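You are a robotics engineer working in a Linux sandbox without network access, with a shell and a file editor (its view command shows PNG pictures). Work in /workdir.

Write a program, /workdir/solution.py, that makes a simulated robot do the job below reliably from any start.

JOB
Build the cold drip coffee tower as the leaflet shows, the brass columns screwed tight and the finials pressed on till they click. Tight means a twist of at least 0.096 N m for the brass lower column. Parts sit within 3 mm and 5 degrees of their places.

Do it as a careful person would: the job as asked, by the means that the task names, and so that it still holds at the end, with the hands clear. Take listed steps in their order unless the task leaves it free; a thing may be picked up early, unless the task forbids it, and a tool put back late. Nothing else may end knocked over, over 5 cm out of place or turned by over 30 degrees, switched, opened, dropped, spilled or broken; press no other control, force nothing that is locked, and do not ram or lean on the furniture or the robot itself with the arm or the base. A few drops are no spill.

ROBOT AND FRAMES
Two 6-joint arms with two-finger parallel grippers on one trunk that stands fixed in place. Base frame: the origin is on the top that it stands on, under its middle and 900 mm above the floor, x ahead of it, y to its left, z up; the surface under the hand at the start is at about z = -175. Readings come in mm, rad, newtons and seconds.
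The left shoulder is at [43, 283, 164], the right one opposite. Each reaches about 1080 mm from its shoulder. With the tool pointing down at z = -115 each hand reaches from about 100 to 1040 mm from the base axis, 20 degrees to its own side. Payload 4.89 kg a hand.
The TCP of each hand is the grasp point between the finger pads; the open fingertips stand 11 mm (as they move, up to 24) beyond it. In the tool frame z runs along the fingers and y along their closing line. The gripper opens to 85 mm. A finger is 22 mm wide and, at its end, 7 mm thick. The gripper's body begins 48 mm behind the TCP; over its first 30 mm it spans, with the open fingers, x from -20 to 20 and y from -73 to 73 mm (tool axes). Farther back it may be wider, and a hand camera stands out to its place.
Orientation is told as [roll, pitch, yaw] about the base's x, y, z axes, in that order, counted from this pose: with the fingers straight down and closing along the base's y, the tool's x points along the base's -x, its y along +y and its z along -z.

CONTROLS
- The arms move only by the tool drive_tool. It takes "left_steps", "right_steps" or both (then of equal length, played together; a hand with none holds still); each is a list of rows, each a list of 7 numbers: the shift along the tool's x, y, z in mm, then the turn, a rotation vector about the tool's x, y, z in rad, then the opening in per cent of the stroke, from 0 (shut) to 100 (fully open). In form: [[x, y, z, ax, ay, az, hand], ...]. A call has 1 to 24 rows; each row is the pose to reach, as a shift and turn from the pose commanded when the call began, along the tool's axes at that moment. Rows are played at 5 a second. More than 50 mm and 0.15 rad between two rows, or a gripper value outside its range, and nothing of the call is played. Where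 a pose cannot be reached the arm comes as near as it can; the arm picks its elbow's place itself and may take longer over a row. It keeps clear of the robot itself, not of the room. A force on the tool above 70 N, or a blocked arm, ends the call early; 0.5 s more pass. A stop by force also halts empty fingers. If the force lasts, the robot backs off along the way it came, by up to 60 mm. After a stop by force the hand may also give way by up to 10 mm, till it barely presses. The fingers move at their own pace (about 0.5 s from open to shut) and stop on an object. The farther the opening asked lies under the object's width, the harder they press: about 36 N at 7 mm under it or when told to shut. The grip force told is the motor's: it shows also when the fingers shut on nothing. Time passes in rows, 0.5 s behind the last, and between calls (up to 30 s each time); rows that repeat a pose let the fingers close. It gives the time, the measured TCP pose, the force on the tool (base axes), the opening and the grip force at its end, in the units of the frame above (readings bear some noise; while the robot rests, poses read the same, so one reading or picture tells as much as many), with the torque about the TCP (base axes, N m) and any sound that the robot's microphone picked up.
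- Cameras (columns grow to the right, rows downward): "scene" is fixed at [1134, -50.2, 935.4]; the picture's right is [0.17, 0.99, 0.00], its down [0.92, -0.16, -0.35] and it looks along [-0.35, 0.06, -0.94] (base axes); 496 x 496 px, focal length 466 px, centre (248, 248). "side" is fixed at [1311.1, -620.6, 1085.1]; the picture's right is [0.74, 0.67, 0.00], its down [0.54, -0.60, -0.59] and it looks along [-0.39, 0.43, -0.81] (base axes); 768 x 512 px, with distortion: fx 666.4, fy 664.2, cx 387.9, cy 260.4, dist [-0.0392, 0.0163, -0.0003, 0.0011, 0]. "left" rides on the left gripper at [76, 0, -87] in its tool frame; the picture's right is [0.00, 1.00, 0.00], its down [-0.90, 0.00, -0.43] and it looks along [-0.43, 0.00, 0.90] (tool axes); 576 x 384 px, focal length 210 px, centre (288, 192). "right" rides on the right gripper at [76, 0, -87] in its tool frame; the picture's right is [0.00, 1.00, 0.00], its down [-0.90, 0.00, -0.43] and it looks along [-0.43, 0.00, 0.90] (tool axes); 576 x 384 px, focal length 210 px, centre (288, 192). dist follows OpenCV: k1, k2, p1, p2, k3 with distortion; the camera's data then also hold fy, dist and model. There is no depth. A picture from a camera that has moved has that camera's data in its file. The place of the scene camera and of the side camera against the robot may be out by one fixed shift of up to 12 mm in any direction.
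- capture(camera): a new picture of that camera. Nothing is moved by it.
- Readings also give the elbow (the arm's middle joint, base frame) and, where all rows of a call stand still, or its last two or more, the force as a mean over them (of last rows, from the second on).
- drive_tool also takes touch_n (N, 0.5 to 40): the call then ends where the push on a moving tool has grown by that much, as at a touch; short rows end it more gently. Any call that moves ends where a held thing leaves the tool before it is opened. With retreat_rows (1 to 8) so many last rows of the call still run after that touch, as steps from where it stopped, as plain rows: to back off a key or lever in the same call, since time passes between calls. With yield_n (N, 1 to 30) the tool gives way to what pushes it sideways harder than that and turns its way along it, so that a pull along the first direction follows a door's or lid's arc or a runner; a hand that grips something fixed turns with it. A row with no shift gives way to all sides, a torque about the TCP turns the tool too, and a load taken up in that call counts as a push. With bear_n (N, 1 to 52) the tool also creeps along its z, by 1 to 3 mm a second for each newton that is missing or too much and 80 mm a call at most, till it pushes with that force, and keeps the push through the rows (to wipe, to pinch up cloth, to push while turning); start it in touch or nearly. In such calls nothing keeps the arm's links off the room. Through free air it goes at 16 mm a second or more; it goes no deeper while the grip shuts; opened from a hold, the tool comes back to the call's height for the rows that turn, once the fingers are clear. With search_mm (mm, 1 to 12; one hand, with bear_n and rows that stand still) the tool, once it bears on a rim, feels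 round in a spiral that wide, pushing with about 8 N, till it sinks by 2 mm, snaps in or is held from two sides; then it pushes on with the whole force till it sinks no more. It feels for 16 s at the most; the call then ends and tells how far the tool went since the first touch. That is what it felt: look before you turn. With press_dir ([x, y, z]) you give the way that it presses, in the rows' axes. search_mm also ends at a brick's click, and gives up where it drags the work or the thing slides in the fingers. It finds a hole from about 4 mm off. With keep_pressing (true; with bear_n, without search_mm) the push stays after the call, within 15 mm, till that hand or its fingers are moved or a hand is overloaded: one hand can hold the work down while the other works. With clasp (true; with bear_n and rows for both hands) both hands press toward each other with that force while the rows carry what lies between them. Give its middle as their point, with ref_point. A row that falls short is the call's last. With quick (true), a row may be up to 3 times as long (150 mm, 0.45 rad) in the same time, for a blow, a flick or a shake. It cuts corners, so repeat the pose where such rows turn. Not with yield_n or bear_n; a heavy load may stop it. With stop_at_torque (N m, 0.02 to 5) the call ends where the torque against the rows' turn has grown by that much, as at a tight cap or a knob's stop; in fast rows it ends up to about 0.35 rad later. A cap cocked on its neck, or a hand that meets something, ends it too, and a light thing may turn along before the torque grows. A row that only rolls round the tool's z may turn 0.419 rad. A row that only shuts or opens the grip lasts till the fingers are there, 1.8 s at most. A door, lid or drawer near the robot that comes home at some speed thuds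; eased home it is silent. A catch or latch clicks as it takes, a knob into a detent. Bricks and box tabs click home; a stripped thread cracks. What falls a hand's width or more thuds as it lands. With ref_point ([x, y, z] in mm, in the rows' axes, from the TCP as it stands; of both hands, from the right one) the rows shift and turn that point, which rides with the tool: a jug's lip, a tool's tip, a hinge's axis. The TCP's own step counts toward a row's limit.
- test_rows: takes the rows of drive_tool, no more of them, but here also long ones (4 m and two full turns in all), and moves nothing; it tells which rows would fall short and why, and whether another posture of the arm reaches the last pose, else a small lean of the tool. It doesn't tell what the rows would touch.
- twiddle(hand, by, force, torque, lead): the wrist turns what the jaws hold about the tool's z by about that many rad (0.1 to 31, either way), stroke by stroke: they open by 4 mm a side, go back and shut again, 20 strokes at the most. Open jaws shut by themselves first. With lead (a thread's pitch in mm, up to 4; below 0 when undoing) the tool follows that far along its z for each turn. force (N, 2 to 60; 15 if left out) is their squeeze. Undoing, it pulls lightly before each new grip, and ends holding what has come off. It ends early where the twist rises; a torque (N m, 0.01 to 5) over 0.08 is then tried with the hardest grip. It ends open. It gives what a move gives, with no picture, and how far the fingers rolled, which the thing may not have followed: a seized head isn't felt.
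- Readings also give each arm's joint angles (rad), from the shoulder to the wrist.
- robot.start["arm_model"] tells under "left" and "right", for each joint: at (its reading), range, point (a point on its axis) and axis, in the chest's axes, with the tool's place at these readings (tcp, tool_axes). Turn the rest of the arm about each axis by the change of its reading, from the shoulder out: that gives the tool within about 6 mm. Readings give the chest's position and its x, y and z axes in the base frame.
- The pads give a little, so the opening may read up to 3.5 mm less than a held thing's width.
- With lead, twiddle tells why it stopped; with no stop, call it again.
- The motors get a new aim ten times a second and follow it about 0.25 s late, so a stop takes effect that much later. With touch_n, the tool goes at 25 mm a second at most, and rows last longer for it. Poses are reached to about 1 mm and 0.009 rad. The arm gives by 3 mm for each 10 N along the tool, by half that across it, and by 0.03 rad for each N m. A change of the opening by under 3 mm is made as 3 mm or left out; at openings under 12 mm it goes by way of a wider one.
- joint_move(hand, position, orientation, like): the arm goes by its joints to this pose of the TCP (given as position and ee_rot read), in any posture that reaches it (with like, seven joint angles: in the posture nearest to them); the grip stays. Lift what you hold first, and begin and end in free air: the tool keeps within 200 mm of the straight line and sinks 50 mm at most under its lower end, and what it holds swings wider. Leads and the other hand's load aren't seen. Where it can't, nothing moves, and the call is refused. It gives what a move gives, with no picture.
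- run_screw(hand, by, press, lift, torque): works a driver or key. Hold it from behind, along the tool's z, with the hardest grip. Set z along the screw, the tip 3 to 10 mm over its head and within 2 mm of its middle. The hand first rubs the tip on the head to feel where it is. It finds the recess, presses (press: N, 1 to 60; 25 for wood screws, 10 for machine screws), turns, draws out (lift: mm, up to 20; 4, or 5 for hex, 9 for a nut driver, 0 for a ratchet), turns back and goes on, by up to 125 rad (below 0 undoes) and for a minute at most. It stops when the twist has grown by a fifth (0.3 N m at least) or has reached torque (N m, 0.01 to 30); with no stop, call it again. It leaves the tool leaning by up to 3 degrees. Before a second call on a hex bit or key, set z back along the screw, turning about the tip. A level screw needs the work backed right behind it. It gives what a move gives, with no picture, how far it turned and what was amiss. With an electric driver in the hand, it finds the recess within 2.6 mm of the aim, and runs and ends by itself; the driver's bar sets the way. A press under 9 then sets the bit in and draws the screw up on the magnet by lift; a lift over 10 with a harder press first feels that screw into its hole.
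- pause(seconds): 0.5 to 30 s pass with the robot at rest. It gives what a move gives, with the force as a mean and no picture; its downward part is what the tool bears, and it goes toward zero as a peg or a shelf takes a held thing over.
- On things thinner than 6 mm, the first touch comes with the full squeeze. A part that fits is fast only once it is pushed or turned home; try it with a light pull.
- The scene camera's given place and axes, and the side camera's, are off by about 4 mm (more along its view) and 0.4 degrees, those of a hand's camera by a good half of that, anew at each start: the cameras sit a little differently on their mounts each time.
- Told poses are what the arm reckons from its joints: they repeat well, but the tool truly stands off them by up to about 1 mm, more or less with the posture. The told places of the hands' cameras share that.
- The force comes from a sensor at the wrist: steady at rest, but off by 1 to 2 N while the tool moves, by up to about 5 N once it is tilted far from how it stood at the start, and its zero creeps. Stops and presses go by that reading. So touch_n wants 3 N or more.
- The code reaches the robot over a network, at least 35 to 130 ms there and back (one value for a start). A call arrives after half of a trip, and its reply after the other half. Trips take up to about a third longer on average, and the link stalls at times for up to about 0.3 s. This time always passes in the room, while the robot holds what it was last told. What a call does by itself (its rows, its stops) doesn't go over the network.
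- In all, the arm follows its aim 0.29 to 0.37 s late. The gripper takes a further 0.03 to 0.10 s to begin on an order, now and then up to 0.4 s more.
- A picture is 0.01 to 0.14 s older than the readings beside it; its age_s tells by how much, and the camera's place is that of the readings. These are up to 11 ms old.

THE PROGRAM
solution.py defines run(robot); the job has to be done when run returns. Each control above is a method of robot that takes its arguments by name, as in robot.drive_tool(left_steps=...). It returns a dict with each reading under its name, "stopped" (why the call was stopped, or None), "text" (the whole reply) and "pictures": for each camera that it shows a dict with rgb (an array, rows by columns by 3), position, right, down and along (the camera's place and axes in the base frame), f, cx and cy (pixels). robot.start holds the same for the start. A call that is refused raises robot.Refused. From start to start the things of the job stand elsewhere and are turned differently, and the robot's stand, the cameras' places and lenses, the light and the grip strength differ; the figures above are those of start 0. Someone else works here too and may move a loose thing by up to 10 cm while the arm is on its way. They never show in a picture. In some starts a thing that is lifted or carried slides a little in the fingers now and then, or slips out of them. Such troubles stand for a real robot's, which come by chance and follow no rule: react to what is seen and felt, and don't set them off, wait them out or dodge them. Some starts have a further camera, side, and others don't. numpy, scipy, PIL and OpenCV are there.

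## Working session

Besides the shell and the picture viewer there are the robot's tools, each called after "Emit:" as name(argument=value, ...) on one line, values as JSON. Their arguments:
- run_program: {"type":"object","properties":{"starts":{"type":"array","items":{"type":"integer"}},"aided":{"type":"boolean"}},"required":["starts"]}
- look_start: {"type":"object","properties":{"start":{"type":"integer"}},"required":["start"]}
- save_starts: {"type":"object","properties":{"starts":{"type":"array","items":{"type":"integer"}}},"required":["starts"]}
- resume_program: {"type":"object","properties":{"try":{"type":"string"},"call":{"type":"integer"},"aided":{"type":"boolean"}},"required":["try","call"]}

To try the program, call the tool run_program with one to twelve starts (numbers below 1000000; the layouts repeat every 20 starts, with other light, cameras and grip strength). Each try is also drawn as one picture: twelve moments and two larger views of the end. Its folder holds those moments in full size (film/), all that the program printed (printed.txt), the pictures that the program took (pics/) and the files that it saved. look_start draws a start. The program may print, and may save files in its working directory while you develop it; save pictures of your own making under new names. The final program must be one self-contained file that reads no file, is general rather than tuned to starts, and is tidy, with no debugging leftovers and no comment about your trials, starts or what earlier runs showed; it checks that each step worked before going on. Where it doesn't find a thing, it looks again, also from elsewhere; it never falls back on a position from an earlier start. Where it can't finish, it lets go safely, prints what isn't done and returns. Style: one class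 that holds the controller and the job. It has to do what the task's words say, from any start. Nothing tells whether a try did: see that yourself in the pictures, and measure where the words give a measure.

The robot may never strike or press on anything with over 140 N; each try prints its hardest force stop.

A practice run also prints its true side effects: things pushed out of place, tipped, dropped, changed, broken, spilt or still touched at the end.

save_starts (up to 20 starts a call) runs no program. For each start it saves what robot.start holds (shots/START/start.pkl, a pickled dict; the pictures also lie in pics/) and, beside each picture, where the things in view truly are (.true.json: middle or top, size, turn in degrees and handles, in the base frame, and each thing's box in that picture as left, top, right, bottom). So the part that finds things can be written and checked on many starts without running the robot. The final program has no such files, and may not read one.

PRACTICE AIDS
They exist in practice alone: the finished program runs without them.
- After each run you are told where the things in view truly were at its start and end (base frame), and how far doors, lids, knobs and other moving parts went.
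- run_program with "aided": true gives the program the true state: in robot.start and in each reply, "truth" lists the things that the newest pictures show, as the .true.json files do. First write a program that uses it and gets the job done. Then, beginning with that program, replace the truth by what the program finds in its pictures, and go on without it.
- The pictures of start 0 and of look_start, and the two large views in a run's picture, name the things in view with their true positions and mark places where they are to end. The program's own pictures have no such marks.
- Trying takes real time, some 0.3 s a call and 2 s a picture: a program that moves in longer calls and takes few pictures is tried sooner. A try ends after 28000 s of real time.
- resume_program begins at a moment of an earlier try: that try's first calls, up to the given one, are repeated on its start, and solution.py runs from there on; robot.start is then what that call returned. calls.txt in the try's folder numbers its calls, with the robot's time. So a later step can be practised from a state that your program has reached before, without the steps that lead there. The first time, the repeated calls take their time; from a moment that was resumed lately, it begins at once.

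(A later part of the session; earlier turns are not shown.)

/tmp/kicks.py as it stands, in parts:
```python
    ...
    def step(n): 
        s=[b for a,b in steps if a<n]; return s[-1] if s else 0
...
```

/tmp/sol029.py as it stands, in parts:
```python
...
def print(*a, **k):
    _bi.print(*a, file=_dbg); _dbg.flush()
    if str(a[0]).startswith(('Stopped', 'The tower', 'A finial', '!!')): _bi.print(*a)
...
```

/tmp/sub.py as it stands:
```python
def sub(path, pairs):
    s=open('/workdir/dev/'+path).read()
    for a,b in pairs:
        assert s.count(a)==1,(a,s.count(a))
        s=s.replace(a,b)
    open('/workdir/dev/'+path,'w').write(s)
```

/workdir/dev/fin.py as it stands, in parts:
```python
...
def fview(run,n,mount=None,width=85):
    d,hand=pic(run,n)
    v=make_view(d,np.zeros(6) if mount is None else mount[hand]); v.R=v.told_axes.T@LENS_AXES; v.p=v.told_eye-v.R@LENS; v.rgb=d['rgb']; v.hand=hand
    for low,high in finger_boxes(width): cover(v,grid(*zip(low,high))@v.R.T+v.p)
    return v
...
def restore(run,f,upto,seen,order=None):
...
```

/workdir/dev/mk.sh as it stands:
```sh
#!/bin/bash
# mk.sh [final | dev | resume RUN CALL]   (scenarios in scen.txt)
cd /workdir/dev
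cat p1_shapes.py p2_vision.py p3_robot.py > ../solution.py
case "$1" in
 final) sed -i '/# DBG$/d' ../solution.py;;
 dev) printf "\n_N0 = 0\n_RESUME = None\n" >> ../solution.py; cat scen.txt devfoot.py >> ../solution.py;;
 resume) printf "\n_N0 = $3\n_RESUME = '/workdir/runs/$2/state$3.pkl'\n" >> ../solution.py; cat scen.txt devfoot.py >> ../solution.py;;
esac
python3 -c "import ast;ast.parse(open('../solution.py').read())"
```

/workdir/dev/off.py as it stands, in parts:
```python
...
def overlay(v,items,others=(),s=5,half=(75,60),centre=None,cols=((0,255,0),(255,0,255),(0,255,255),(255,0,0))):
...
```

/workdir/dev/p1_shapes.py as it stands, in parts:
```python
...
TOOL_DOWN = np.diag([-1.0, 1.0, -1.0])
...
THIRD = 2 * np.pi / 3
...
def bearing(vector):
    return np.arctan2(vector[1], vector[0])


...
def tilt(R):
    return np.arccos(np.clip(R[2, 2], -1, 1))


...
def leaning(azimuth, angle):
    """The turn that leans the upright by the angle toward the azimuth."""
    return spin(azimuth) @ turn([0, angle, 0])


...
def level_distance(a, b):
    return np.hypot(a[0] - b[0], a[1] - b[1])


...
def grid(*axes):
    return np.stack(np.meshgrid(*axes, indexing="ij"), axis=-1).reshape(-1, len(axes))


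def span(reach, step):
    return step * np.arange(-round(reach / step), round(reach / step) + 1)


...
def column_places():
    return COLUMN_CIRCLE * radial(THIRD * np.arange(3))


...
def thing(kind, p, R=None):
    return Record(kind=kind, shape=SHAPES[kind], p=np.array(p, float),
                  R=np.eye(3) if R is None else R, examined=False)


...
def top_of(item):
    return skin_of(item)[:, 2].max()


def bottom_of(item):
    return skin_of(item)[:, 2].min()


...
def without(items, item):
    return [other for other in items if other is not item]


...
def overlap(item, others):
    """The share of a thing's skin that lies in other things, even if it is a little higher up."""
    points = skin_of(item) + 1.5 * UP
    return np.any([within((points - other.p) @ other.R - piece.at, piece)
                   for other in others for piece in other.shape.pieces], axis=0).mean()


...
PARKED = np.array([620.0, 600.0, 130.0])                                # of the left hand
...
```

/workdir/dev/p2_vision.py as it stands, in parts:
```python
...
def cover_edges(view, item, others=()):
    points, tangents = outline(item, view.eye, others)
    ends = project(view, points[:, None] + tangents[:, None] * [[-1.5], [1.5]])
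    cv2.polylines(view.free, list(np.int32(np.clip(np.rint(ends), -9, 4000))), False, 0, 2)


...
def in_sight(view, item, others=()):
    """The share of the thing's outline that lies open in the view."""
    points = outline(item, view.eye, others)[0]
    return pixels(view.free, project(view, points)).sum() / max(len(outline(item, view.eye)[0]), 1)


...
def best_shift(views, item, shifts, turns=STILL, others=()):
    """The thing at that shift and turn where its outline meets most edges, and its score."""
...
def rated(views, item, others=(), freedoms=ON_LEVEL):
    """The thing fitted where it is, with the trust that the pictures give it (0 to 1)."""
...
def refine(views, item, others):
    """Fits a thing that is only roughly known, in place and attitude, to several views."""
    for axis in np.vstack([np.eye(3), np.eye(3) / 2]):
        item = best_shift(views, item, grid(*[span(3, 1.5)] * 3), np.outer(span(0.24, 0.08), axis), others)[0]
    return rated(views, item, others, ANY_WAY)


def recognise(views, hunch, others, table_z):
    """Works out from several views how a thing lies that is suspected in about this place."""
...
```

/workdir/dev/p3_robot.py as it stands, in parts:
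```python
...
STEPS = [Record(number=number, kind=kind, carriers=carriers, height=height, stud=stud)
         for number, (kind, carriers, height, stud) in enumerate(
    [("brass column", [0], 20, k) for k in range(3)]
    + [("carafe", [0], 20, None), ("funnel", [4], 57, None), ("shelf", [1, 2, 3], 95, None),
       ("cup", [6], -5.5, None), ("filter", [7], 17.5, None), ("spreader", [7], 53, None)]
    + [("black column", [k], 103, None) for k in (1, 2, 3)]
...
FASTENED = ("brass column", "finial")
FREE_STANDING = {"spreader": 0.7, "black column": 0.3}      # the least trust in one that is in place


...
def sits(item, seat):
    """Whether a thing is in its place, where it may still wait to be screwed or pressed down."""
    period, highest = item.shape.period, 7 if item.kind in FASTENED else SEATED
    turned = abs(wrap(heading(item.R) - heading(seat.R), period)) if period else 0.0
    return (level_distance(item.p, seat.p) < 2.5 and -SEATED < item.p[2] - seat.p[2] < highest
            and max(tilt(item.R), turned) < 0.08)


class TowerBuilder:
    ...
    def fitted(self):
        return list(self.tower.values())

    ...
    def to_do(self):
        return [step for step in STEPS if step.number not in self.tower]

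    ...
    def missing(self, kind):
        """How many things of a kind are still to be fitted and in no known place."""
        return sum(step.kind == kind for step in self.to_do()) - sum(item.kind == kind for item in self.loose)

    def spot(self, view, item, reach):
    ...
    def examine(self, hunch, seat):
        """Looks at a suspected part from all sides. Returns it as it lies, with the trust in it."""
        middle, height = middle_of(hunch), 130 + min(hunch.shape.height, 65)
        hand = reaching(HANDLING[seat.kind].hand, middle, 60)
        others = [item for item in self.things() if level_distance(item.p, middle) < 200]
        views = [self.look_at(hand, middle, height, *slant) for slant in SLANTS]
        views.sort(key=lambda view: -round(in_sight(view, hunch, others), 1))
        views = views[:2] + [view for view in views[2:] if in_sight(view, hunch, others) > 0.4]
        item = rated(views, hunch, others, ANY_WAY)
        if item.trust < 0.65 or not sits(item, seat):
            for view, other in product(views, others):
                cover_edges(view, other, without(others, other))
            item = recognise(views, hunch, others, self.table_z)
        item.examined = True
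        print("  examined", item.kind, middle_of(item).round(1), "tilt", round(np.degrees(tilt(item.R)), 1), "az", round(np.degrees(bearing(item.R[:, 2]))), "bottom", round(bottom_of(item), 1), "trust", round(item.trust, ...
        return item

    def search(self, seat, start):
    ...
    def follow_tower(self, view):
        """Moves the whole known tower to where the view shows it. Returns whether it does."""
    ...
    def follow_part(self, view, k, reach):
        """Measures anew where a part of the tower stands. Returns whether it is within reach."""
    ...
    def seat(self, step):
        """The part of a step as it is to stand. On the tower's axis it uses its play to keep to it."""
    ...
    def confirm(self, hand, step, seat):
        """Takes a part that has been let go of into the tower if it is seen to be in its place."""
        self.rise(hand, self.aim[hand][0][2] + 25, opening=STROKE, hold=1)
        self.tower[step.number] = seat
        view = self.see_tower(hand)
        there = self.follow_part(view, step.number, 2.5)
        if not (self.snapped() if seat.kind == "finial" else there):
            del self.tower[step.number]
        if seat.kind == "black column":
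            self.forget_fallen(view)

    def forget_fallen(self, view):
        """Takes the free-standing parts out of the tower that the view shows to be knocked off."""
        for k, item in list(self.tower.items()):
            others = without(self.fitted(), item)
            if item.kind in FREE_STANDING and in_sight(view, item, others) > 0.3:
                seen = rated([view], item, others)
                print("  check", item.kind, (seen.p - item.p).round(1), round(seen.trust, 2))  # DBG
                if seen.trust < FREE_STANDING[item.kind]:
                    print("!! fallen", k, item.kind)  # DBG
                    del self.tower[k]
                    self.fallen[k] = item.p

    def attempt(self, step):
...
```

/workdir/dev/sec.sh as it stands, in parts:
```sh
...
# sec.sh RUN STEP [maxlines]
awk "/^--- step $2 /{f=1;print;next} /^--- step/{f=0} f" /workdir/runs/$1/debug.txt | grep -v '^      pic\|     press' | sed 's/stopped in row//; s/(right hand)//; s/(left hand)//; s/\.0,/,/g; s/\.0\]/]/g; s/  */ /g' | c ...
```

```bash
cd /workdir/dev && python - <<'E'
exec(open('/tmp/sub.py').read())
sub('p3_robot.py',[('''FREE_STANDING = {"spreader": 0.7, "black column": 0.3}      # the least trust in one that is in place
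''','''
# The steps whose parts stand free in the tower, pile by pile, with the least trust in one in place.
PILES = ({9: 0.7, 7: 0.3, 8: 0.3}, {10: 0.3}, {11: 0.3}, {12: 0.3})
'''),
('''        """Takes the free-standing parts out of the tower that the view shows to be knocked off."""
        for k, item in list(self.tower.items()):
            others = without(self.fitted(), item)
            if item.kind in FREE_STANDING and in_sight(view, item, others) > 0.3:
                seen = rated([view], item, others)
                print("  check", item.kind, (seen.p - item.p).round(1), round(seen.trust, 2))  # DBG
                if seen.trust < FREE_STANDING[item.kind]:
                    print("!! fallen", k, item.kind)  # DBG
                    del self.tower[k]
                    self.fallen[k] = item.p
''','''        """Takes the free-standing parts out of the tower that the view shows to be knocked off.
        In a pile, a part is in doubt only if the one named before it is gone."""
        for pile in PILES:
            for k, least in pile.items():
                item = self.tower.get(k)
                others = without(self.fitted(), item)
                if not item or in_sight(view, item, others) < 0.3 or rated([view], item, others).trust > least:
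                    break
                print("!! fallen", k, item.kind)  # DBG
                self.fallen[k] = self.tower.pop(k).p
'''),
('''            item = recognise(views, hunch, others, self.table_z)
        item.examined = True
''','''            item = recognise(views, hunch, others, self.table_z)
        if not sits(item, seat) and overlap(item, self.fitted()) > 0.05:
            item.trust = 0.0
        item.examined = True
''')])
E
cat > /tmp/a.py <<'E'
exec(open('/workdir/dev/fin.py').read())
run='032_start246'
def dump(b,n,v,mislaid):
    b.aim={'right':(v.p,v.R),'left':(PARKED.copy(),TOOL_DOWN)}; b.mislaid=mislaid
    keep = ('aim', 'opening', 'mount', 'table_z', 'fixtures', 'loose', 'tower', 'fallen', 'held', 'mislaid', 'felt', 'sounds')
    pickle.dump({k: vars(b)[k] for k in keep}, open(f'/workdir/runs/{run}/state{n}.pkl','wb'))
b=restore(run,'/tmp/b246.pkl',9,226)
v=fview(run,243,b.mount)
b.tower[10]=b.seat(STEPS[9]); b.follow_tower(v); b.follow_part(v,10,2.5)
b.loose=without(b.loose,min([i for i in b.loose if i.kind=='black column'],key=lambda i:level_distance(i.p,b.tower[0].p)))
b.forget_fallen(v); print(b.fallen, [(i.kind,i.p.round()) for i in b.loose])
dump(b,214,v,b.fallen.pop(9))
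v=fview(run,270,b.mount); b.tower[9]=b.seat(STEPS[8]); b.forget_fallen(v); print(b.fallen)
dump(b,240,v,b.fallen.pop(7))
E
python /tmp/a.py 2>&1 | tail; bash mk.sh resume 032_start246 214
```

```text
  tower [-0.4  0.4  0. ] -0.007 0.73
  tower [ 0.8 -0.   0. ] -0.004 0.73
  part black column [708.9 -92.  -51.7] [-0.1  0.1] -0.004 0.85
!! fallen 9 spreader
{9: array([757.522975  , -56.79739034, -12.1535462 ])} [('black column', array([ 675., -425., -171.])), ('black column', array([ 675., -340., -171.])), ('finial', array([ 605., -304., -171.])), ('lid', array([ 820., -255., -171.])), ('finial', array([ 750., -250., -171.])), ('finial', array([ 719., -287., -171.])), ('shelf', array([ 793.,  315., -159.])), ('chamber', array([ 763.,  175., -171.])), ('valve', array([ 836.,  174., -171.]))]
!! fallen 9 spreader
!! fallen 7 cup
!! fallen 8 filter
{9: array([757.522975  , -56.79739034, -12.1535462 ]), 7: array([757.522975  , -56.79739034, -65.1535462 ]), 8: array([757.522975  , -56.79739034, -47.6535462 ])}
```

Emit:
resume_program(try="032_start246", call=214)

```text
start 246: the program ran to its end; ended at 1116 s after 250 calls; force stops 0; side effects: none; picture: runs/040_start246/film.png
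truly, at the start (base frame, mm): coffee tower base middle [757.0, -57.0, -159.0], turned 127.0 degrees; small coffee carafe middle [617.0, 346.0, -138.0], turned 90.0 degrees; carafe funnel middle [728.0, -373.0, -161.0], turned 120.0 degrees; black upper column middle [675.0, -425.0, -122.0], turned 90.0 degrees; black upper column middle [675.0, -340.0, -122.0], turned 90.0 degrees; black upper column middle [675.0, -255.0, -122.0], turned 90.0 degrees; walnut tower shelf middle [632.0, 206.0, -155.0], turned 90.0 degrees; walnut tower shelf middle [777.0, 315.0, -155.0], turned 90.0 degrees; amber grounds cup middle [692.0, 345.0, -141.0], turned 90.0 degrees; white filter disc middle [820.0, -425.0, -155.0], turned 90.0 degrees; steel drip spreader middle [820.0, -340.0, -159.0], turned 90.0 degrees; blue water chamber middle [762.0, 175.0, -136.0], turned 90.0 degrees; red drip valve middle [835.0, 175.0, -149.0], turned 90.0 degrees; walnut chamber lid middle [820.0, -255.0, -158.0], turned 90.0 degrees; brass lower column middle [605.0, -425.0, -113.0], turned 90.0 degrees; brass lower column middle [605.0, -340.0, -113.0], turned 90.0 degrees
truly, at the end (base frame, mm): coffee tower base middle [757.0, -57.0, -159.0], turned 126.0 degrees; small coffee carafe middle [757.0, -57.0, -122.0], turned 65.0 degrees; carafe funnel middle [757.0, -57.0, -88.0], turned 90.0 degrees; black upper column middle [750.0, 3.0, -3.0], turned 90.0 degrees; black upper column middle [812.0, -81.0, -3.0], turned 90.0 degrees; black upper column middle [709.0, -92.0, -3.0], turned 95.0 degrees; walnut tower shelf middle [756.0, -42.0, -56.0], turned 6.0 degrees; walnut tower shelf middle [755.0, -42.0, 32.0], turned 6.0 degrees; amber grounds cup middle [758.0, -57.0, -36.0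], turned 116.0 degrees; white filter disc middle [758.0, -57.0, -32.0], turned 115.0 degrees; steel drip spreader middle [758.0, -58.0, -1.0], turned 169.0 degrees; blue water chamber middle [756.0, -57.0, 57.0], turned 90.0 degrees; red drip valve middle [757.0, -57.0, 62.0], turned 90.0 degrees; walnut chamber lid middle [757.0, -57.0, 99.0], turned 90.0 degrees; brass lower column middle [750.0, 3.0, -97.0], turned 98.0 degrees; brass lower column middle [812.0, -81.0, -97.0], turned 97.0 degrees
!! layout -1 {}
!! end call 464 sim 1116 real 747 cpu 86
```

```bash
cd /workdir && bash dev/mk.sh resume 032_start246 240; grep -v "^      pic" runs/040_start246/debug.txt | sed -n 2,12p | cut -c1-150
```

```text
 -- attempt 1 call 214
  examined spreader [759.5 -56.1 -13. ] tilt 163.5 az 33 bottom -25.7 trust 0.0 5 views
  hunches [([877.0, 96.0, -159.0], 0, 0.85, 34), ([873.0, 92.0, -159.0], 180, 0.67, 28), ([872.0, 90.0, -158.0], 147, 0.62, 27), ([842.0, 142.0, -159.
  examined spreader [ 879.7   97.2 -161.5] tilt 0.0 az -180 bottom -173.0 trust 0.84 5 views
take spreader [ 879.7   96.9 -173. ] 0.8 yaw 0.1 lean 0 room 10.0 cost 0.2 None
  width 13.6 None
  held [ 0.1 -0.2 35.5] was [ 0.5 -0.  35.5] tilt [-0.  -0.1  0. ] 0.67 
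aside [ 560.   -59.8 -139. ] yaw 0.0 lean 0 part tilt 0.4 room 10.0 cost 0.1
  down [ 0.5 -1.6  1.4] 13.6
 -- attempt 2 call 252
  hunches [([560.0, -61.0, -159.0], 180, 0.66, 44), ([560.0, -61.0, -159.0], 0, 0.85, 33), ([560.0, -61.0, -158.0], 147, 0.66, 40), ([584.0, 141.0, -1
```

Emit:
resume_program(try="032_start246", call=240)

```text
start 246: the program ran to its end; ended at 2160 s after 396 calls; force stops 0; side effects: none; picture: runs/041_start246/film.png
truly, at the start (base frame, mm): coffee tower base middle [757.0, -57.0, -159.0], turned 127.0 degrees; small coffee carafe middle [617.0, 346.0, -138.0], turned 90.0 degrees; carafe funnel middle [728.0, -373.0, -161.0], turned 120.0 degrees; black upper column middle [675.0, -425.0, -122.0], turned 90.0 degrees; black upper column middle [675.0, -340.0, -122.0], turned 90.0 degrees; black upper column middle [675.0, -255.0, -122.0], turned 90.0 degrees; walnut tower shelf middle [632.0, 206.0, -155.0], turned 90.0 degrees; walnut tower shelf middle [777.0, 315.0, -155.0], turned 90.0 degrees; amber grounds cup middle [692.0, 345.0, -141.0], turned 90.0 degrees; white filter disc middle [820.0, -425.0, -155.0], turned 90.0 degrees; steel drip spreader middle [820.0, -340.0, -159.0], turned 90.0 degrees; blue water chamber middle [762.0, 175.0, -136.0], turned 90.0 degrees; red drip valve middle [835.0, 175.0, -149.0], turned 90.0 degrees; walnut chamber lid middle [820.0, -255.0, -158.0], turned 90.0 degrees; brass lower column middle [605.0, -425.0, -113.0], turned 90.0 degrees; brass lower column middle [605.0, -340.0, -113.0], turned 90.0 degrees
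truly, at the end (base frame, mm): coffee tower base middle [757.0, -57.0, -159.0], turned 126.0 degrees; small coffee carafe middle [757.0, -57.0, -122.0], turned 65.0 degrees; carafe funnel middle [757.0, -57.0, -88.0], turned 90.0 degrees; black upper column middle [675.0, -425.0, -122.0], turned 90.0 degrees; black upper column middle [675.0, -340.0, -122.0], turned 90.0 degrees; black upper column middle [543.0, -91.0, -166.0], turned 107.0 degrees; walnut tower shelf middle [756.0, -42.0, -56.0], turned 6.0 degrees; walnut tower shelf middle [777.0, 315.0, -155.0], turned 90.0 degrees; amber grounds cup middle [757.0, -56.0, -36.0], turned 120.0 degrees; white filter disc middle [758.0, -56.0, -32.0], turned 89.0 degrees; steel drip spreader middle [879.0, 98.0, -163.0], turned 174.0 degrees; blue water chamber middle [763.0, 175.0, -136.0], turned 90.0 degrees; red drip valve middle [836.0, 175.0, -149.0], turned 90.0 degrees; walnut chamber lid middle [820.0, -255.0, -158.0], turned 90.0 degrees; brass lower column middle [750.0, 3.0, -97.0], turned 98.0 degrees; brass lower column middle [812.0, -81.0, -97.0], turned 97.0 degrees
!! layout -1 {}
!! Traceback (most recent call last):
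  File "solution.py", line 1799, in run
    if b.to_do(): b.fit(b.to_do()[0])
                  ~~~~~^^^^^^^^^^^^^^
  File "solution.py", line 1759, in fit
    old['fit'](step)
    ~~~~~~~~~~^^^^^^
  File "solution.py", line 1670, in fit
    self.attempt(step)
    ~~~~~~~~~~~~^^^^^^
  File "solution.py", line 1765, in attempt
    return old['attempt'](step)
           ~~~~~~~~~~~~~~^^^^^^
  File "solution.py", line 1636, in attempt
    item = self.find(seat)
  File "solution.py", line 1300, in find
    return self.search(seat, self.mislaid)
           ~~~~~~~~~~~^^^^^^^^^^^^^^^^^^^^
  File "solution.py", line 1294, in search
    raise RuntimeError(f"the {seat.kind} is not to be found")
RuntimeError: the spreader is not to be found

!! end call 636 sim 2159 real 2048 cpu 923
```

```bash
cd /workdir && grep -v "^      pic\|     press" runs/041_start246/debug.txt | sed 's/stopped in row//; s/(right hand)//; s/(left hand)//; s/\.0,/,/g; s/\.0\]/]/g; s/  */ /g' | cut -c1-135 | head -64
```

```text
!! layout -1 {}
 -- attempt 1 call 240
 examined cup [752.9 -56.5 -74. ] tilt 173.5 az -176 bottom -106.4 trust 0.0 5 views
 stock spreader [ 878.7 96.1 -170.7] 0.91
 hunches [([796, -57, -20], 55, 0.48, 13), ([796, -55, -21], 55, 0.46, 13), ([831, -233, -140], 55, 0.43, 12), ([686, 9, -21], 55, 0.38
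 examined cup [770. -46.9 -22.5] tilt 46.4 az -90 bottom -55.1 trust 0.16 5 views
 examined cup [ 823.4 -236.7 -151.4] tilt 81.7 az 90 bottom -180.0 trust 0.28 5 views
 examined cup [693.6 38.4 -13.3] tilt 70.7 az 90 bottom -43.6 trust 0.29 5 views
 hunches [([764, -19, -21], 55, 0.56, 22), ([764, -19, -20], 55, 0.57, 22), ([832, -234, -140], 55, 0.5, 16), ([722, -19, -21], 55, 0.4
 examined cup [764.4 -31.2 -34.7] tilt 55.0 az -74 bottom -65.6 trust 0.0 5 views
 examined cup [749.3 -41.8 -38.7] tilt 89.0 az 62 bottom -65.6 trust 0.0 5 views
 examined cup [ 821.6 -237.9 -124. ] tilt 89.0 az 89 bottom -150.9 trust 0.26 5 views
 hunches [([770, -107, -20], 55, 0.42, 17), ([649, 197, -144], 89, 0.46, 15), ([769, -107, -21], 55, 0.36, 16), ([781, 151, -144], 89, 
 examined cup [ 750.7 -137.5 -39.5] tilt 73.3 az -93 bottom -69.6 trust 0.26 5 views
 examined cup [ 647.5 201.7 -162.7] tilt 89.0 az 0 bottom -189.4 trust 0.26 5 views
 examined cup [ 764.9 156.5 -146. ] tilt 80.6 az -90 bottom -174.8 trust 0.36 5 views
 hunches [([575, -65, -144], 89, 0.56, 16), ([575, -65, -140], 55, 0.39, 10), ([698, 67, -140], 55, 0.47, 6), ([498, 80, -144], 89, 0.4
 examined cup [ 576.2 -64.2 -147.4] tilt 89.0 az -165 bottom -174.2 trust 0.63 5 views
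take cup [ 604.9 -56.7 -147.9] 0.67 yaw 0.27 lean 0 room 10.0 cost 12.9 None
 width 53.6 None
 held [-45.3 -0.1 7.2] was [-44.7 0. 7.1] tilt [-0. 0.1 -0. ] 0.41 
aside [ 559. -61.4 -124.2] yaw 0.9 lean 60 part tilt 29.0 room 10.0 cost 23.8
 down [-0.2 -0.4 0.4] 53.6
 -- attempt 2 call 382
 stock filter [ 572.8 -45.4 -170.7] 0.68
 hunches [([501, 83, -144], 89, 0.47, 9), ([597, -59, -140], 55, 0.41, 6), ([618, 75, -140], 55, 0.42, 5), ([576, -40, -141], 180, 0.4,
 examined cup [ 506.9 92.5 -108.1] tilt 55.0 az 2 bottom -139.1 trust 0.22 5 views
 examined cup [ 569. -46.1 -144.4] tilt 0.0 az -110 bottom -173.9 trust 0.8 5 views
take cup [ 568.8 -46.2 -173.9] 0.85 yaw 0.0 lean 0 room 10.0 cost 0.0 None
 width 52.8 None
 held [-0.1 -0.2 56.7] was [-0.2 -0. 56.7] tilt [0. 0.1 0. ] 0.78 
carry cup yaw 0.0 room 12.0
 held [-0.2 -0.2 57. ] was [-0.1 -0.2 56.7] tilt [-0. 0.1 0. ] 0.85 
 tower [ 0.3 -0.8 0. ] -0.003 0.63
 part shelf [758.4 -57.5 -59.7] [0.6 0.1] -0.412 0.72
 touch None [0.6 0.5 1.4] [1.3, -0.3, -1]
 #417 drive_tool ['heard: thud, thud']
 tower [-0.6 0.9 0. ] -0.005 0.62
 part cup [757.4 -56.6 -65.2] [0.2 0.2] -0.005 0.91
--- step 8 filter call 420 t 1502.4 real 1216 cpu 636
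 -- attempt 1 call 420
 examined filter [758.3 -56.1 -31.7] tilt 0.3 az 114 bottom -47.8 trust 0.84 5 views
--- step 9 spreader call 431 t 1520.9 real 1233 cpu 637
 -- attempt 1 call 431
 examined spreader [758.6 -56.4 -10.3] tilt 167.3 az 11 bottom -22.8 trust 0.0 5 views
 hunches [([845, 137, -158], 147, 0.43, 7), ([842, 142, -159], 180, 0.42, 6)]
 examined spreader [ 877.3 173.7 -138.8] tilt 70.3 az 0 bottom -166.0 trust 0.0 5 views
 hunches [([768, 7, 8], 147, 0.36, 4)]
 examined spreader [788.1 37.5 -9.4] tilt 132.0 az 170 bottom -27.8 trust 0.0 5 views
 hunches [([848, 150, -158], 147, 0.43, 6), ([844, 145, -159], 180, 0.39, 3)]
 gone filter [ 572.8 -45.4 -170.7]
 hunches []
 hunches [([393, 148, -158], 147, 0.43, 8), ([506, 120, -159], 180, 0.41, 7), ([735, 307, -159], 180, 0.35, 5), ([395, 265, -158], 147,
 examined spreader [ 506.1 118.7 -141.5] tilt 122.7 az 174 bottom -162.9 trust 0.37 5 views
 examined spreader [ 750.1 324.7 -157.7] tilt 132.2 az 88 bottom -175.9 trust 0.09 5 views
 examined spreader [ 556.8 198.6 -138.8] tilt 95.2 az 180 bottom -165.4 trust 0.3 5 views
 hunches [([646, -545, -158], 147, 0.44, 10)]
 hunches [([418, -548, -158], 147, 0.48, 14), ([687, -21, -39], 147, 0.46, 6), ([542, -547, -158], 147, 0.41, 4), ([510, -548, -158], 1
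 examined spreader [ 396.9 -576.3 -163.4] tilt 147.0 az 174 bottom -176.2 trust 0.34 5 views
 examined spreader [697.9 -52.9 -67.3] tilt 147.0 az -159 bottom -80.2 trust 0.0 5 views
 examined spreader [696.2 -58.8 -68. ] tilt 147.0 az 169 bottom -80.9 trust 0.0 5 views
 hunches [([842, 371, -158], 147, 0.36, 0)]
 examined spreader [ 823. 403.7 -139.6] tilt 64.7 az -90 bottom -166.4 trust 0.0 5 views
 hunches [([450, 302, -158], 147, 0.37, 6), ([576, 159, -158], 147, 0.43, 4), ([738, 329, -158], 147, 0.41, 3), ([505, 277, -159], 0, 0
```

```bash
cd /workdir/dev && python - <<'E'
exec(open('/tmp/sub.py').read())
sub('p3_robot.py',[('''        """How many things of a kind are still to be fitted and in no known place."""
        return sum(step.kind == kind for step in self.to_do()) - sum(item.kind == kind for item in self.loose)
''','''        """How many things of a kind have yet to be fitted for the first time and are in no known place."""
        wanted = sum(step.kind == kind and step.number not in self.fallen for step in self.to_do())
        return wanted - sum(item.kind == kind for item in self.loose)
'''),
('''        if seat.kind == "black column":
            self.forget_fallen(view)
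''','''        if any(step.number in pile for pile in PILES):
            self.forget_fallen(view)
''')])
E
cat > /tmp/a.py <<'E'
exec(open('/workdir/dev/fin.py').read())
run='032_start245'
b=restore(run,'/tmp/b245.pkl',12,288)
b.loose=[i for i in b.loose if i.kind!='shelf']
views=[fview(run,n,b.mount) for n in (303,305,307,309,311,315)]
others=b.fitted()
for v,o in product(views,others): cover_edges(v,o,without(others,o))
t=time.time() if 'time' in dir() else 0
res=[]
for k in (10,11,12):
    col=b.tower[k]; out=bearing(col.p-b.tower[0].p)
    for az,ang in grid(out+span(1.2,.3),[.3,.5,.7,.9,1.1]):
        R=leaning(az,ang); it=thing('shelf',col.p,R)
        it,s=best_shift(views,it,grid(span(9,3),span(9,3),np.arange(-24,13,3)),np.outer(np.arange(0,THIRD,.15),R[:,2]),others)
        res.append((s,k,it))
res.sort(key=lambda r:-r[0])
for s,k,it in res[:4]:
    it=refine(views,it,others); print(round(s,2),k,(it.p-b.tower[k].p).round(1),round(np.degrees(tilt(it.R))),round(np.degrees(bearing(it.R[:,2]))),round(it.trust,2),overlap(it,others),round(bottom_of(it)),round(top_of(it)), (it.p+column_places()@it.R.T).round().tolist())
it=refine(views,res[0][2],others); pickle.dump((it.p,it.R),open('/tmp/shelf.pkl','wb'))
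print(b.tower[0].p,[b.tower[k].p for k in (10,11,12)])
vs=[fview(run,n,b.mount) for n in (305,307,311,315)]
cv2.imwrite('/tmp/z.png',np.hstack([overlay(v,[it],others,s=2,half=(85,85)) for v in vs]))
E
time python /tmp/a.py 2>&1 | tail -7
```

```text
  tower [-1.3 -1.4  0. ] 0.003 0.76
0.22 11 [  3.7  -1.  -10.8] 51 122 0.58 0.000877963125548727 -119 -19 [[718.0, -13.0, -109.0], [714.0, -86.0, -35.0], [798.0, -25.0, -43.0]]
0.18 12 [ -9.7 -18.   -3.5] 70 -89 0.04 0.07287093942054433 -110 14 [[790.0, -174.0, -98.0], [770.0, -140.0, -2.0], [691.0, -165.0, -65.0]]
0.18 11 [  3.7  -1.  -10.8] 51 122 0.57 0.000877963125548727 -119 -19 [[714.0, -86.0, -35.0], [798.0, -25.0, -43.0], [718.0, -13.0, -109.0]]
0.18 11 [  3.7  -1.  -10.8] 51 122 0.58 0.000877963125548727 -119 -19 [[718.0, -13.0, -109.0], [714.0, -86.0, -35.0], [798.0, -25.0, -43.0]]
[ 779.11929805  -85.18568364 -174.31942747] [array([837.96145056, -73.45533462, -51.31942747]), array([739.53944155, -40.09205926, -51.31942747]), array([ 759.85700205, -142.00965703,  -51.31942747])]
real	2m28.202s
user	2m25.176s
sys	0m0.251s
```

View /tmp/z.png

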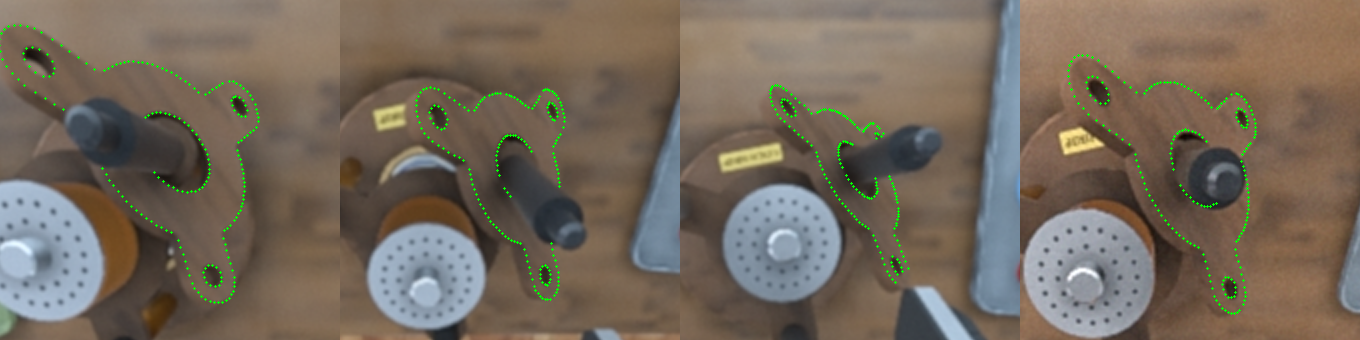

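```bash
cd /workdir && bash dev/mk.sh resume 032_start246 240
```

```text
(no output)
```

Emit:
resume_program(try="032_start246", call=240)

```text
start 246: the program ran to its end; ended at 2375 s after 578 calls; force stops 0; side effects: none; picture: runs/042_start246/film.png
truly, at the start (base frame, mm): coffee tower base middle [757.0, -57.0, -159.0], turned 127.0 degrees; small coffee carafe middle [617.0, 346.0, -138.0], turned 90.0 degrees; carafe funnel middle [728.0, -373.0, -161.0], turned 120.0 degrees; black upper column middle [675.0, -425.0, -122.0], turned 90.0 degrees; black upper column middle [675.0, -340.0, -122.0], turned 90.0 degrees; black upper column middle [675.0, -255.0, -122.0], turned 90.0 degrees; walnut tower shelf middle [632.0, 206.0, -155.0], turned 90.0 degrees; walnut tower shelf middle [777.0, 315.0, -155.0], turned 90.0 degrees; amber grounds cup middle [692.0, 345.0, -141.0], turned 90.0 degrees; white filter disc middle [820.0, -425.0, -155.0], turned 90.0 degrees; steel drip spreader middle [820.0, -340.0, -159.0], turned 90.0 degrees; blue water chamber middle [762.0, 175.0, -136.0], turned 90.0 degrees; red drip valve middle [835.0, 175.0, -149.0], turned 90.0 degrees; walnut chamber lid middle [820.0, -255.0, -158.0], turned 90.0 degrees; brass lower column middle [605.0, -425.0, -113.0], turned 90.0 degrees; brass lower column middle [605.0, -340.0, -113.0], turned 90.0 degrees
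truly, at the end (base frame, mm): coffee tower base middle [757.0, -57.0, -159.0], turned 126.0 degrees; small coffee carafe middle [757.0, -57.0, -122.0], turned 65.0 degrees; carafe funnel middle [757.0, -57.0, -88.0], turned 90.0 degrees; black upper column middle [750.0, 3.0, -3.0], turned 90.0 degrees; black upper column middle [812.0, -81.0, -3.0], turned 90.0 degrees; black upper column middle [709.0, -92.0, -3.0], turned 95.0 degrees; walnut tower shelf middle [756.0, -42.0, -56.0], turned 6.0 degrees; walnut tower shelf middle [756.0, -42.0, 32.0], turned 6.0 degrees; amber grounds cup middle [757.0, -57.0, -36.0], turned 60.0 degrees; steel drip spreader middle [758.0, -57.0, -1.0], turned 168.0 degrees; blue water chamber middle [757.0, -57.0, 57.0], turned 89.0 degrees; red drip valve middle [758.0, -57.0, 62.0], turned 90.0 degrees; walnut chamber lid middle [757.0, -57.0, 99.0], turned 89.0 degrees; brass lower column middle [750.0, 3.0, -97.0], turned 98.0 degrees; brass lower column middle [812.0, -81.0, -97.0], turned 97.0 degrees; brass lower column middle [709.0, -92.0, -97.0], turned 95.0 degrees
!! layout -1 {}
!! step 8 filter took 2 attempts
!! step 9 spreader took 2 attempts
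!! end call 818 sim 2374 real 2650 cpu 873
```

```bash
cd /workdir && grep -v "^      pic\|     press\|hunches" runs/042_start246/debug.txt | sed 's/stopped in row//; s/(right hand)//; s/(left hand)//; s/\.0,/,/g; s/\.0\]/]/g; s/  */ /g' | cut -c1-120 | awk '/step 8/{f=1} /step 11/{f=0} f' | grep -v "trust 0.[0-4]" | head -40
```

```text
--- step 8 filter call 431 t 1541.7 real 1323 cpu 668
 -- attempt 1 call 431
 examined filter [ 490.3 -119.2 -161.4] tilt 123.0 az 20 bottom -174.7 trust 0.74 5 views
take filter [ 477.7 -124.1 -152.7] 0.79 yaw 0.34 lean 34 room 10.0 cost 16.5 None
 width 45.5 None
 held [ 5.4 -0.1 10.6] was [ 5.3 -0. 10.6] tilt [0. 0.2 0. ] 0.93 
aside [ 490.8 -131.4 -146.7] yaw 0.9 lean 40 part tilt 48.9 room 10.0 cost 20.2
 down [-0.4 0.2 -0.7] 45.5
 -- attempt 2 call 539
 examined filter [ 491.6 -131.4 -158.5] tilt 0.0 az -90 bottom -174.5 trust 0.86 5 views
take filter [ 491.5 -131.4 -174.5] 0.83 yaw 0.0 lean 0 room 10.0 cost 0.0 None
 width 11.9 None
 held [ 0.3 -0.2 44. ] was [ 0.4 -0. 44. ] tilt [-0. 0. -0.] 0.89 
carry filter yaw 0.0 room 12.0
 held [ 0.3 -0.2 44.2] was [ 0.3 -0.2 44. ] tilt [ 0. 0. -0.] 0.84 
 tower [-0.1 0.5 0. ] 0.002 0.86
 part cup [756.9 -57.5 -65.2] [-0.1 -0.1] 0.001 0.95
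 touch None [ 0. -0.4 1. ] [0.6, -0.8, 0.8]
 tower [0. 0.3 0. ] -0.0 0.87
 part filter [758.1 -56.8 -47.7] [ 0.8 -0. ] -0.0 0.98
!! step 8 filter took 2 attempts
--- step 9 spreader call 567 t 1898.3 real 1815 cpu 796
 -- attempt 1 call 567
 examined spreader [ 879.7 97.2 -161.3] tilt 0.0 az -168 bottom -172.8 trust 0.81 5 views
take spreader [ 879.7 96.9 -172.8] 0.79 yaw 0.1 lean 0 room 10.0 cost 0.2 None
 width 13.6 None
 held [-0.3 -0.3 35.2] was [-0.2 -0. 35.2] tilt [ 0. -0.1 -0. ] 0.68 
aside [ 559.8 -59.8 -139.4] yaw 0.0 lean 0 part tilt 0.3 room 10.0 cost 0.1
 down [-0.5 0.6 1.6] 13.6
 -- attempt 2 call 605
 examined spreader [ 559.6 -58.9 -163.2] tilt 0.0 az -82 bottom -174.7 trust 0.82 5 views
take spreader [ 559.5 -58.7 -174.7] 0.8 yaw 0.0 lean 0 room 10.0 cost 0.0 None
 width 13.6 None
 held [-0.1 -0.2 35.4] was [ 0.2 0. 35.4] tilt [0. 0. 0.] 0.81 
carry spreader yaw 0.0 room 12.0
 held [ 0.1 -0.2 35.2] was [-0.1 -0.2 35.4] tilt [0. 0.3 0. ] 0.86 
 tower [-0. -0.1 0. ] 0.003 0.85
 part cup [757.2 -57.3 -65.2] [0.2 0.1] 0.004 0.98
 touch None [-0.1 -0.8 0.5] [0.8, -1, 0.7]
 tower [ 0. -0.1 0. ] -0.004 0.79
```

```bash
cd /workdir && bash dev/mk.sh final && cp solution.py /tmp/final_c.py && grep -n "DBG\|print(\|FREE_STANDING\|open(\|truth" solution.py; diff /tmp/final_b.py solution.py; awk 'length>115' solution.py
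```

```text
1654:        print(f"Stopped: {trouble}. Not fitted:", ", ".join(step.kind for step in self.to_do()))
1675:            print(f"All parts are fitted, but {self.unclicked} of the finials did not click."
285a286,298
> def within(points, piece):
>     """Which of the points, given from the piece's foot, lie in its solid."""
>     cells = np.stack([np.hypot(points[..., 0], points[..., 1]), points[..., 2] + 1], axis=-1)
>     return pixels(piece.solid, 4 * cells)
> 
> 
> def overlap(item, others):
>     """The share of a thing's skin that lies in other things, even if it is a little higher up."""
>     points = skin_of(item) + 1.5 * UP
>     return np.any([within((points - other.p) @ other.R - piece.at, piece)
>                    for other in others for piece in other.shape.pieces], axis=0).mean()
> 
> 
295,296c308
<         cells = np.stack([np.hypot(path[..., 0], path[..., 1]), path[..., 2] + 1], axis=-1)
<         hit[hit] = pixels(piece.solid, 4 * cells).any(axis=1)
---
>         hit[hit] = within(path, piece).any(axis=1)
726c738,739
<     item.trust = max(likeness(view, item) for view in views) * np.sqrt(share * max(score, 0.0))
---
>     colours = [likeness(view, item) for view in views]
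>     item.trust = min(max(colours), 2.5 * np.median(colours)) * np.sqrt(share * max(score, 0.0))
900c913,915
< FREE_STANDING = {"spreader": 0.7, "black column": 0.3}      # the least trust in one that is in place
---
> 
> # The steps whose parts stand free in the tower, pile by pile, with the least trust in one in place.
> PILES = ({9: 0.7, 7: 0.3, 8: 0.3}, {10: 0.3}, {11: 0.3}, {12: 0.3})
1180,1181c1195,1197
<         """How many things of a kind are still to be fitted and in no known place."""
<         return sum(step.kind == kind for step in self.to_do()) - sum(item.kind == kind for item in self.loose)
---
>         """How many things of a kind have yet to be fitted for the first time and are in no known place."""
>         wanted = sum(step.kind == kind and step.number not in self.fallen for step in self.to_do())
>         return wanted - sum(item.kind == kind for item in self.loose)
1243a1260,1261
>         if not sits(item, seat) and overlap(item, self.fitted()) > 0.05:
>             item.trust = 0.0
1577c1595
<         if seat.kind == "black column":
---
>         if any(step.number in pile for pile in PILES):
1581,1588c1599,1607
<         """Takes the free-standing parts out of the tower that the view shows to be knocked off."""
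<         for k, item in list(self.tower.items()):
<             others = without(self.fitted(), item)
<             if item.kind in FREE_STANDING and in_sight(view, item, others) > 0.3:
<                 seen = rated([view], item, others)
<                 if seen.trust < FREE_STANDING[item.kind]:
<                     del self.tower[k]
<                     self.fallen[k] = item.p
---
>         """Takes the free-standing parts out of the tower that the view shows to be knocked off.
>         In a pile, a part is in doubt only if the one named before it is gone."""
>         for pile in PILES:
>             for k, least in pile.items():
>                 item = self.tower.get(k)
>                 others = without(self.fitted(), item)
>                 if not item or in_sight(view, item, others) < 0.3 or rated([view], item, others).trust > least:
>                     break
>                 self.fallen[k] = self.tower.pop(k).p
```

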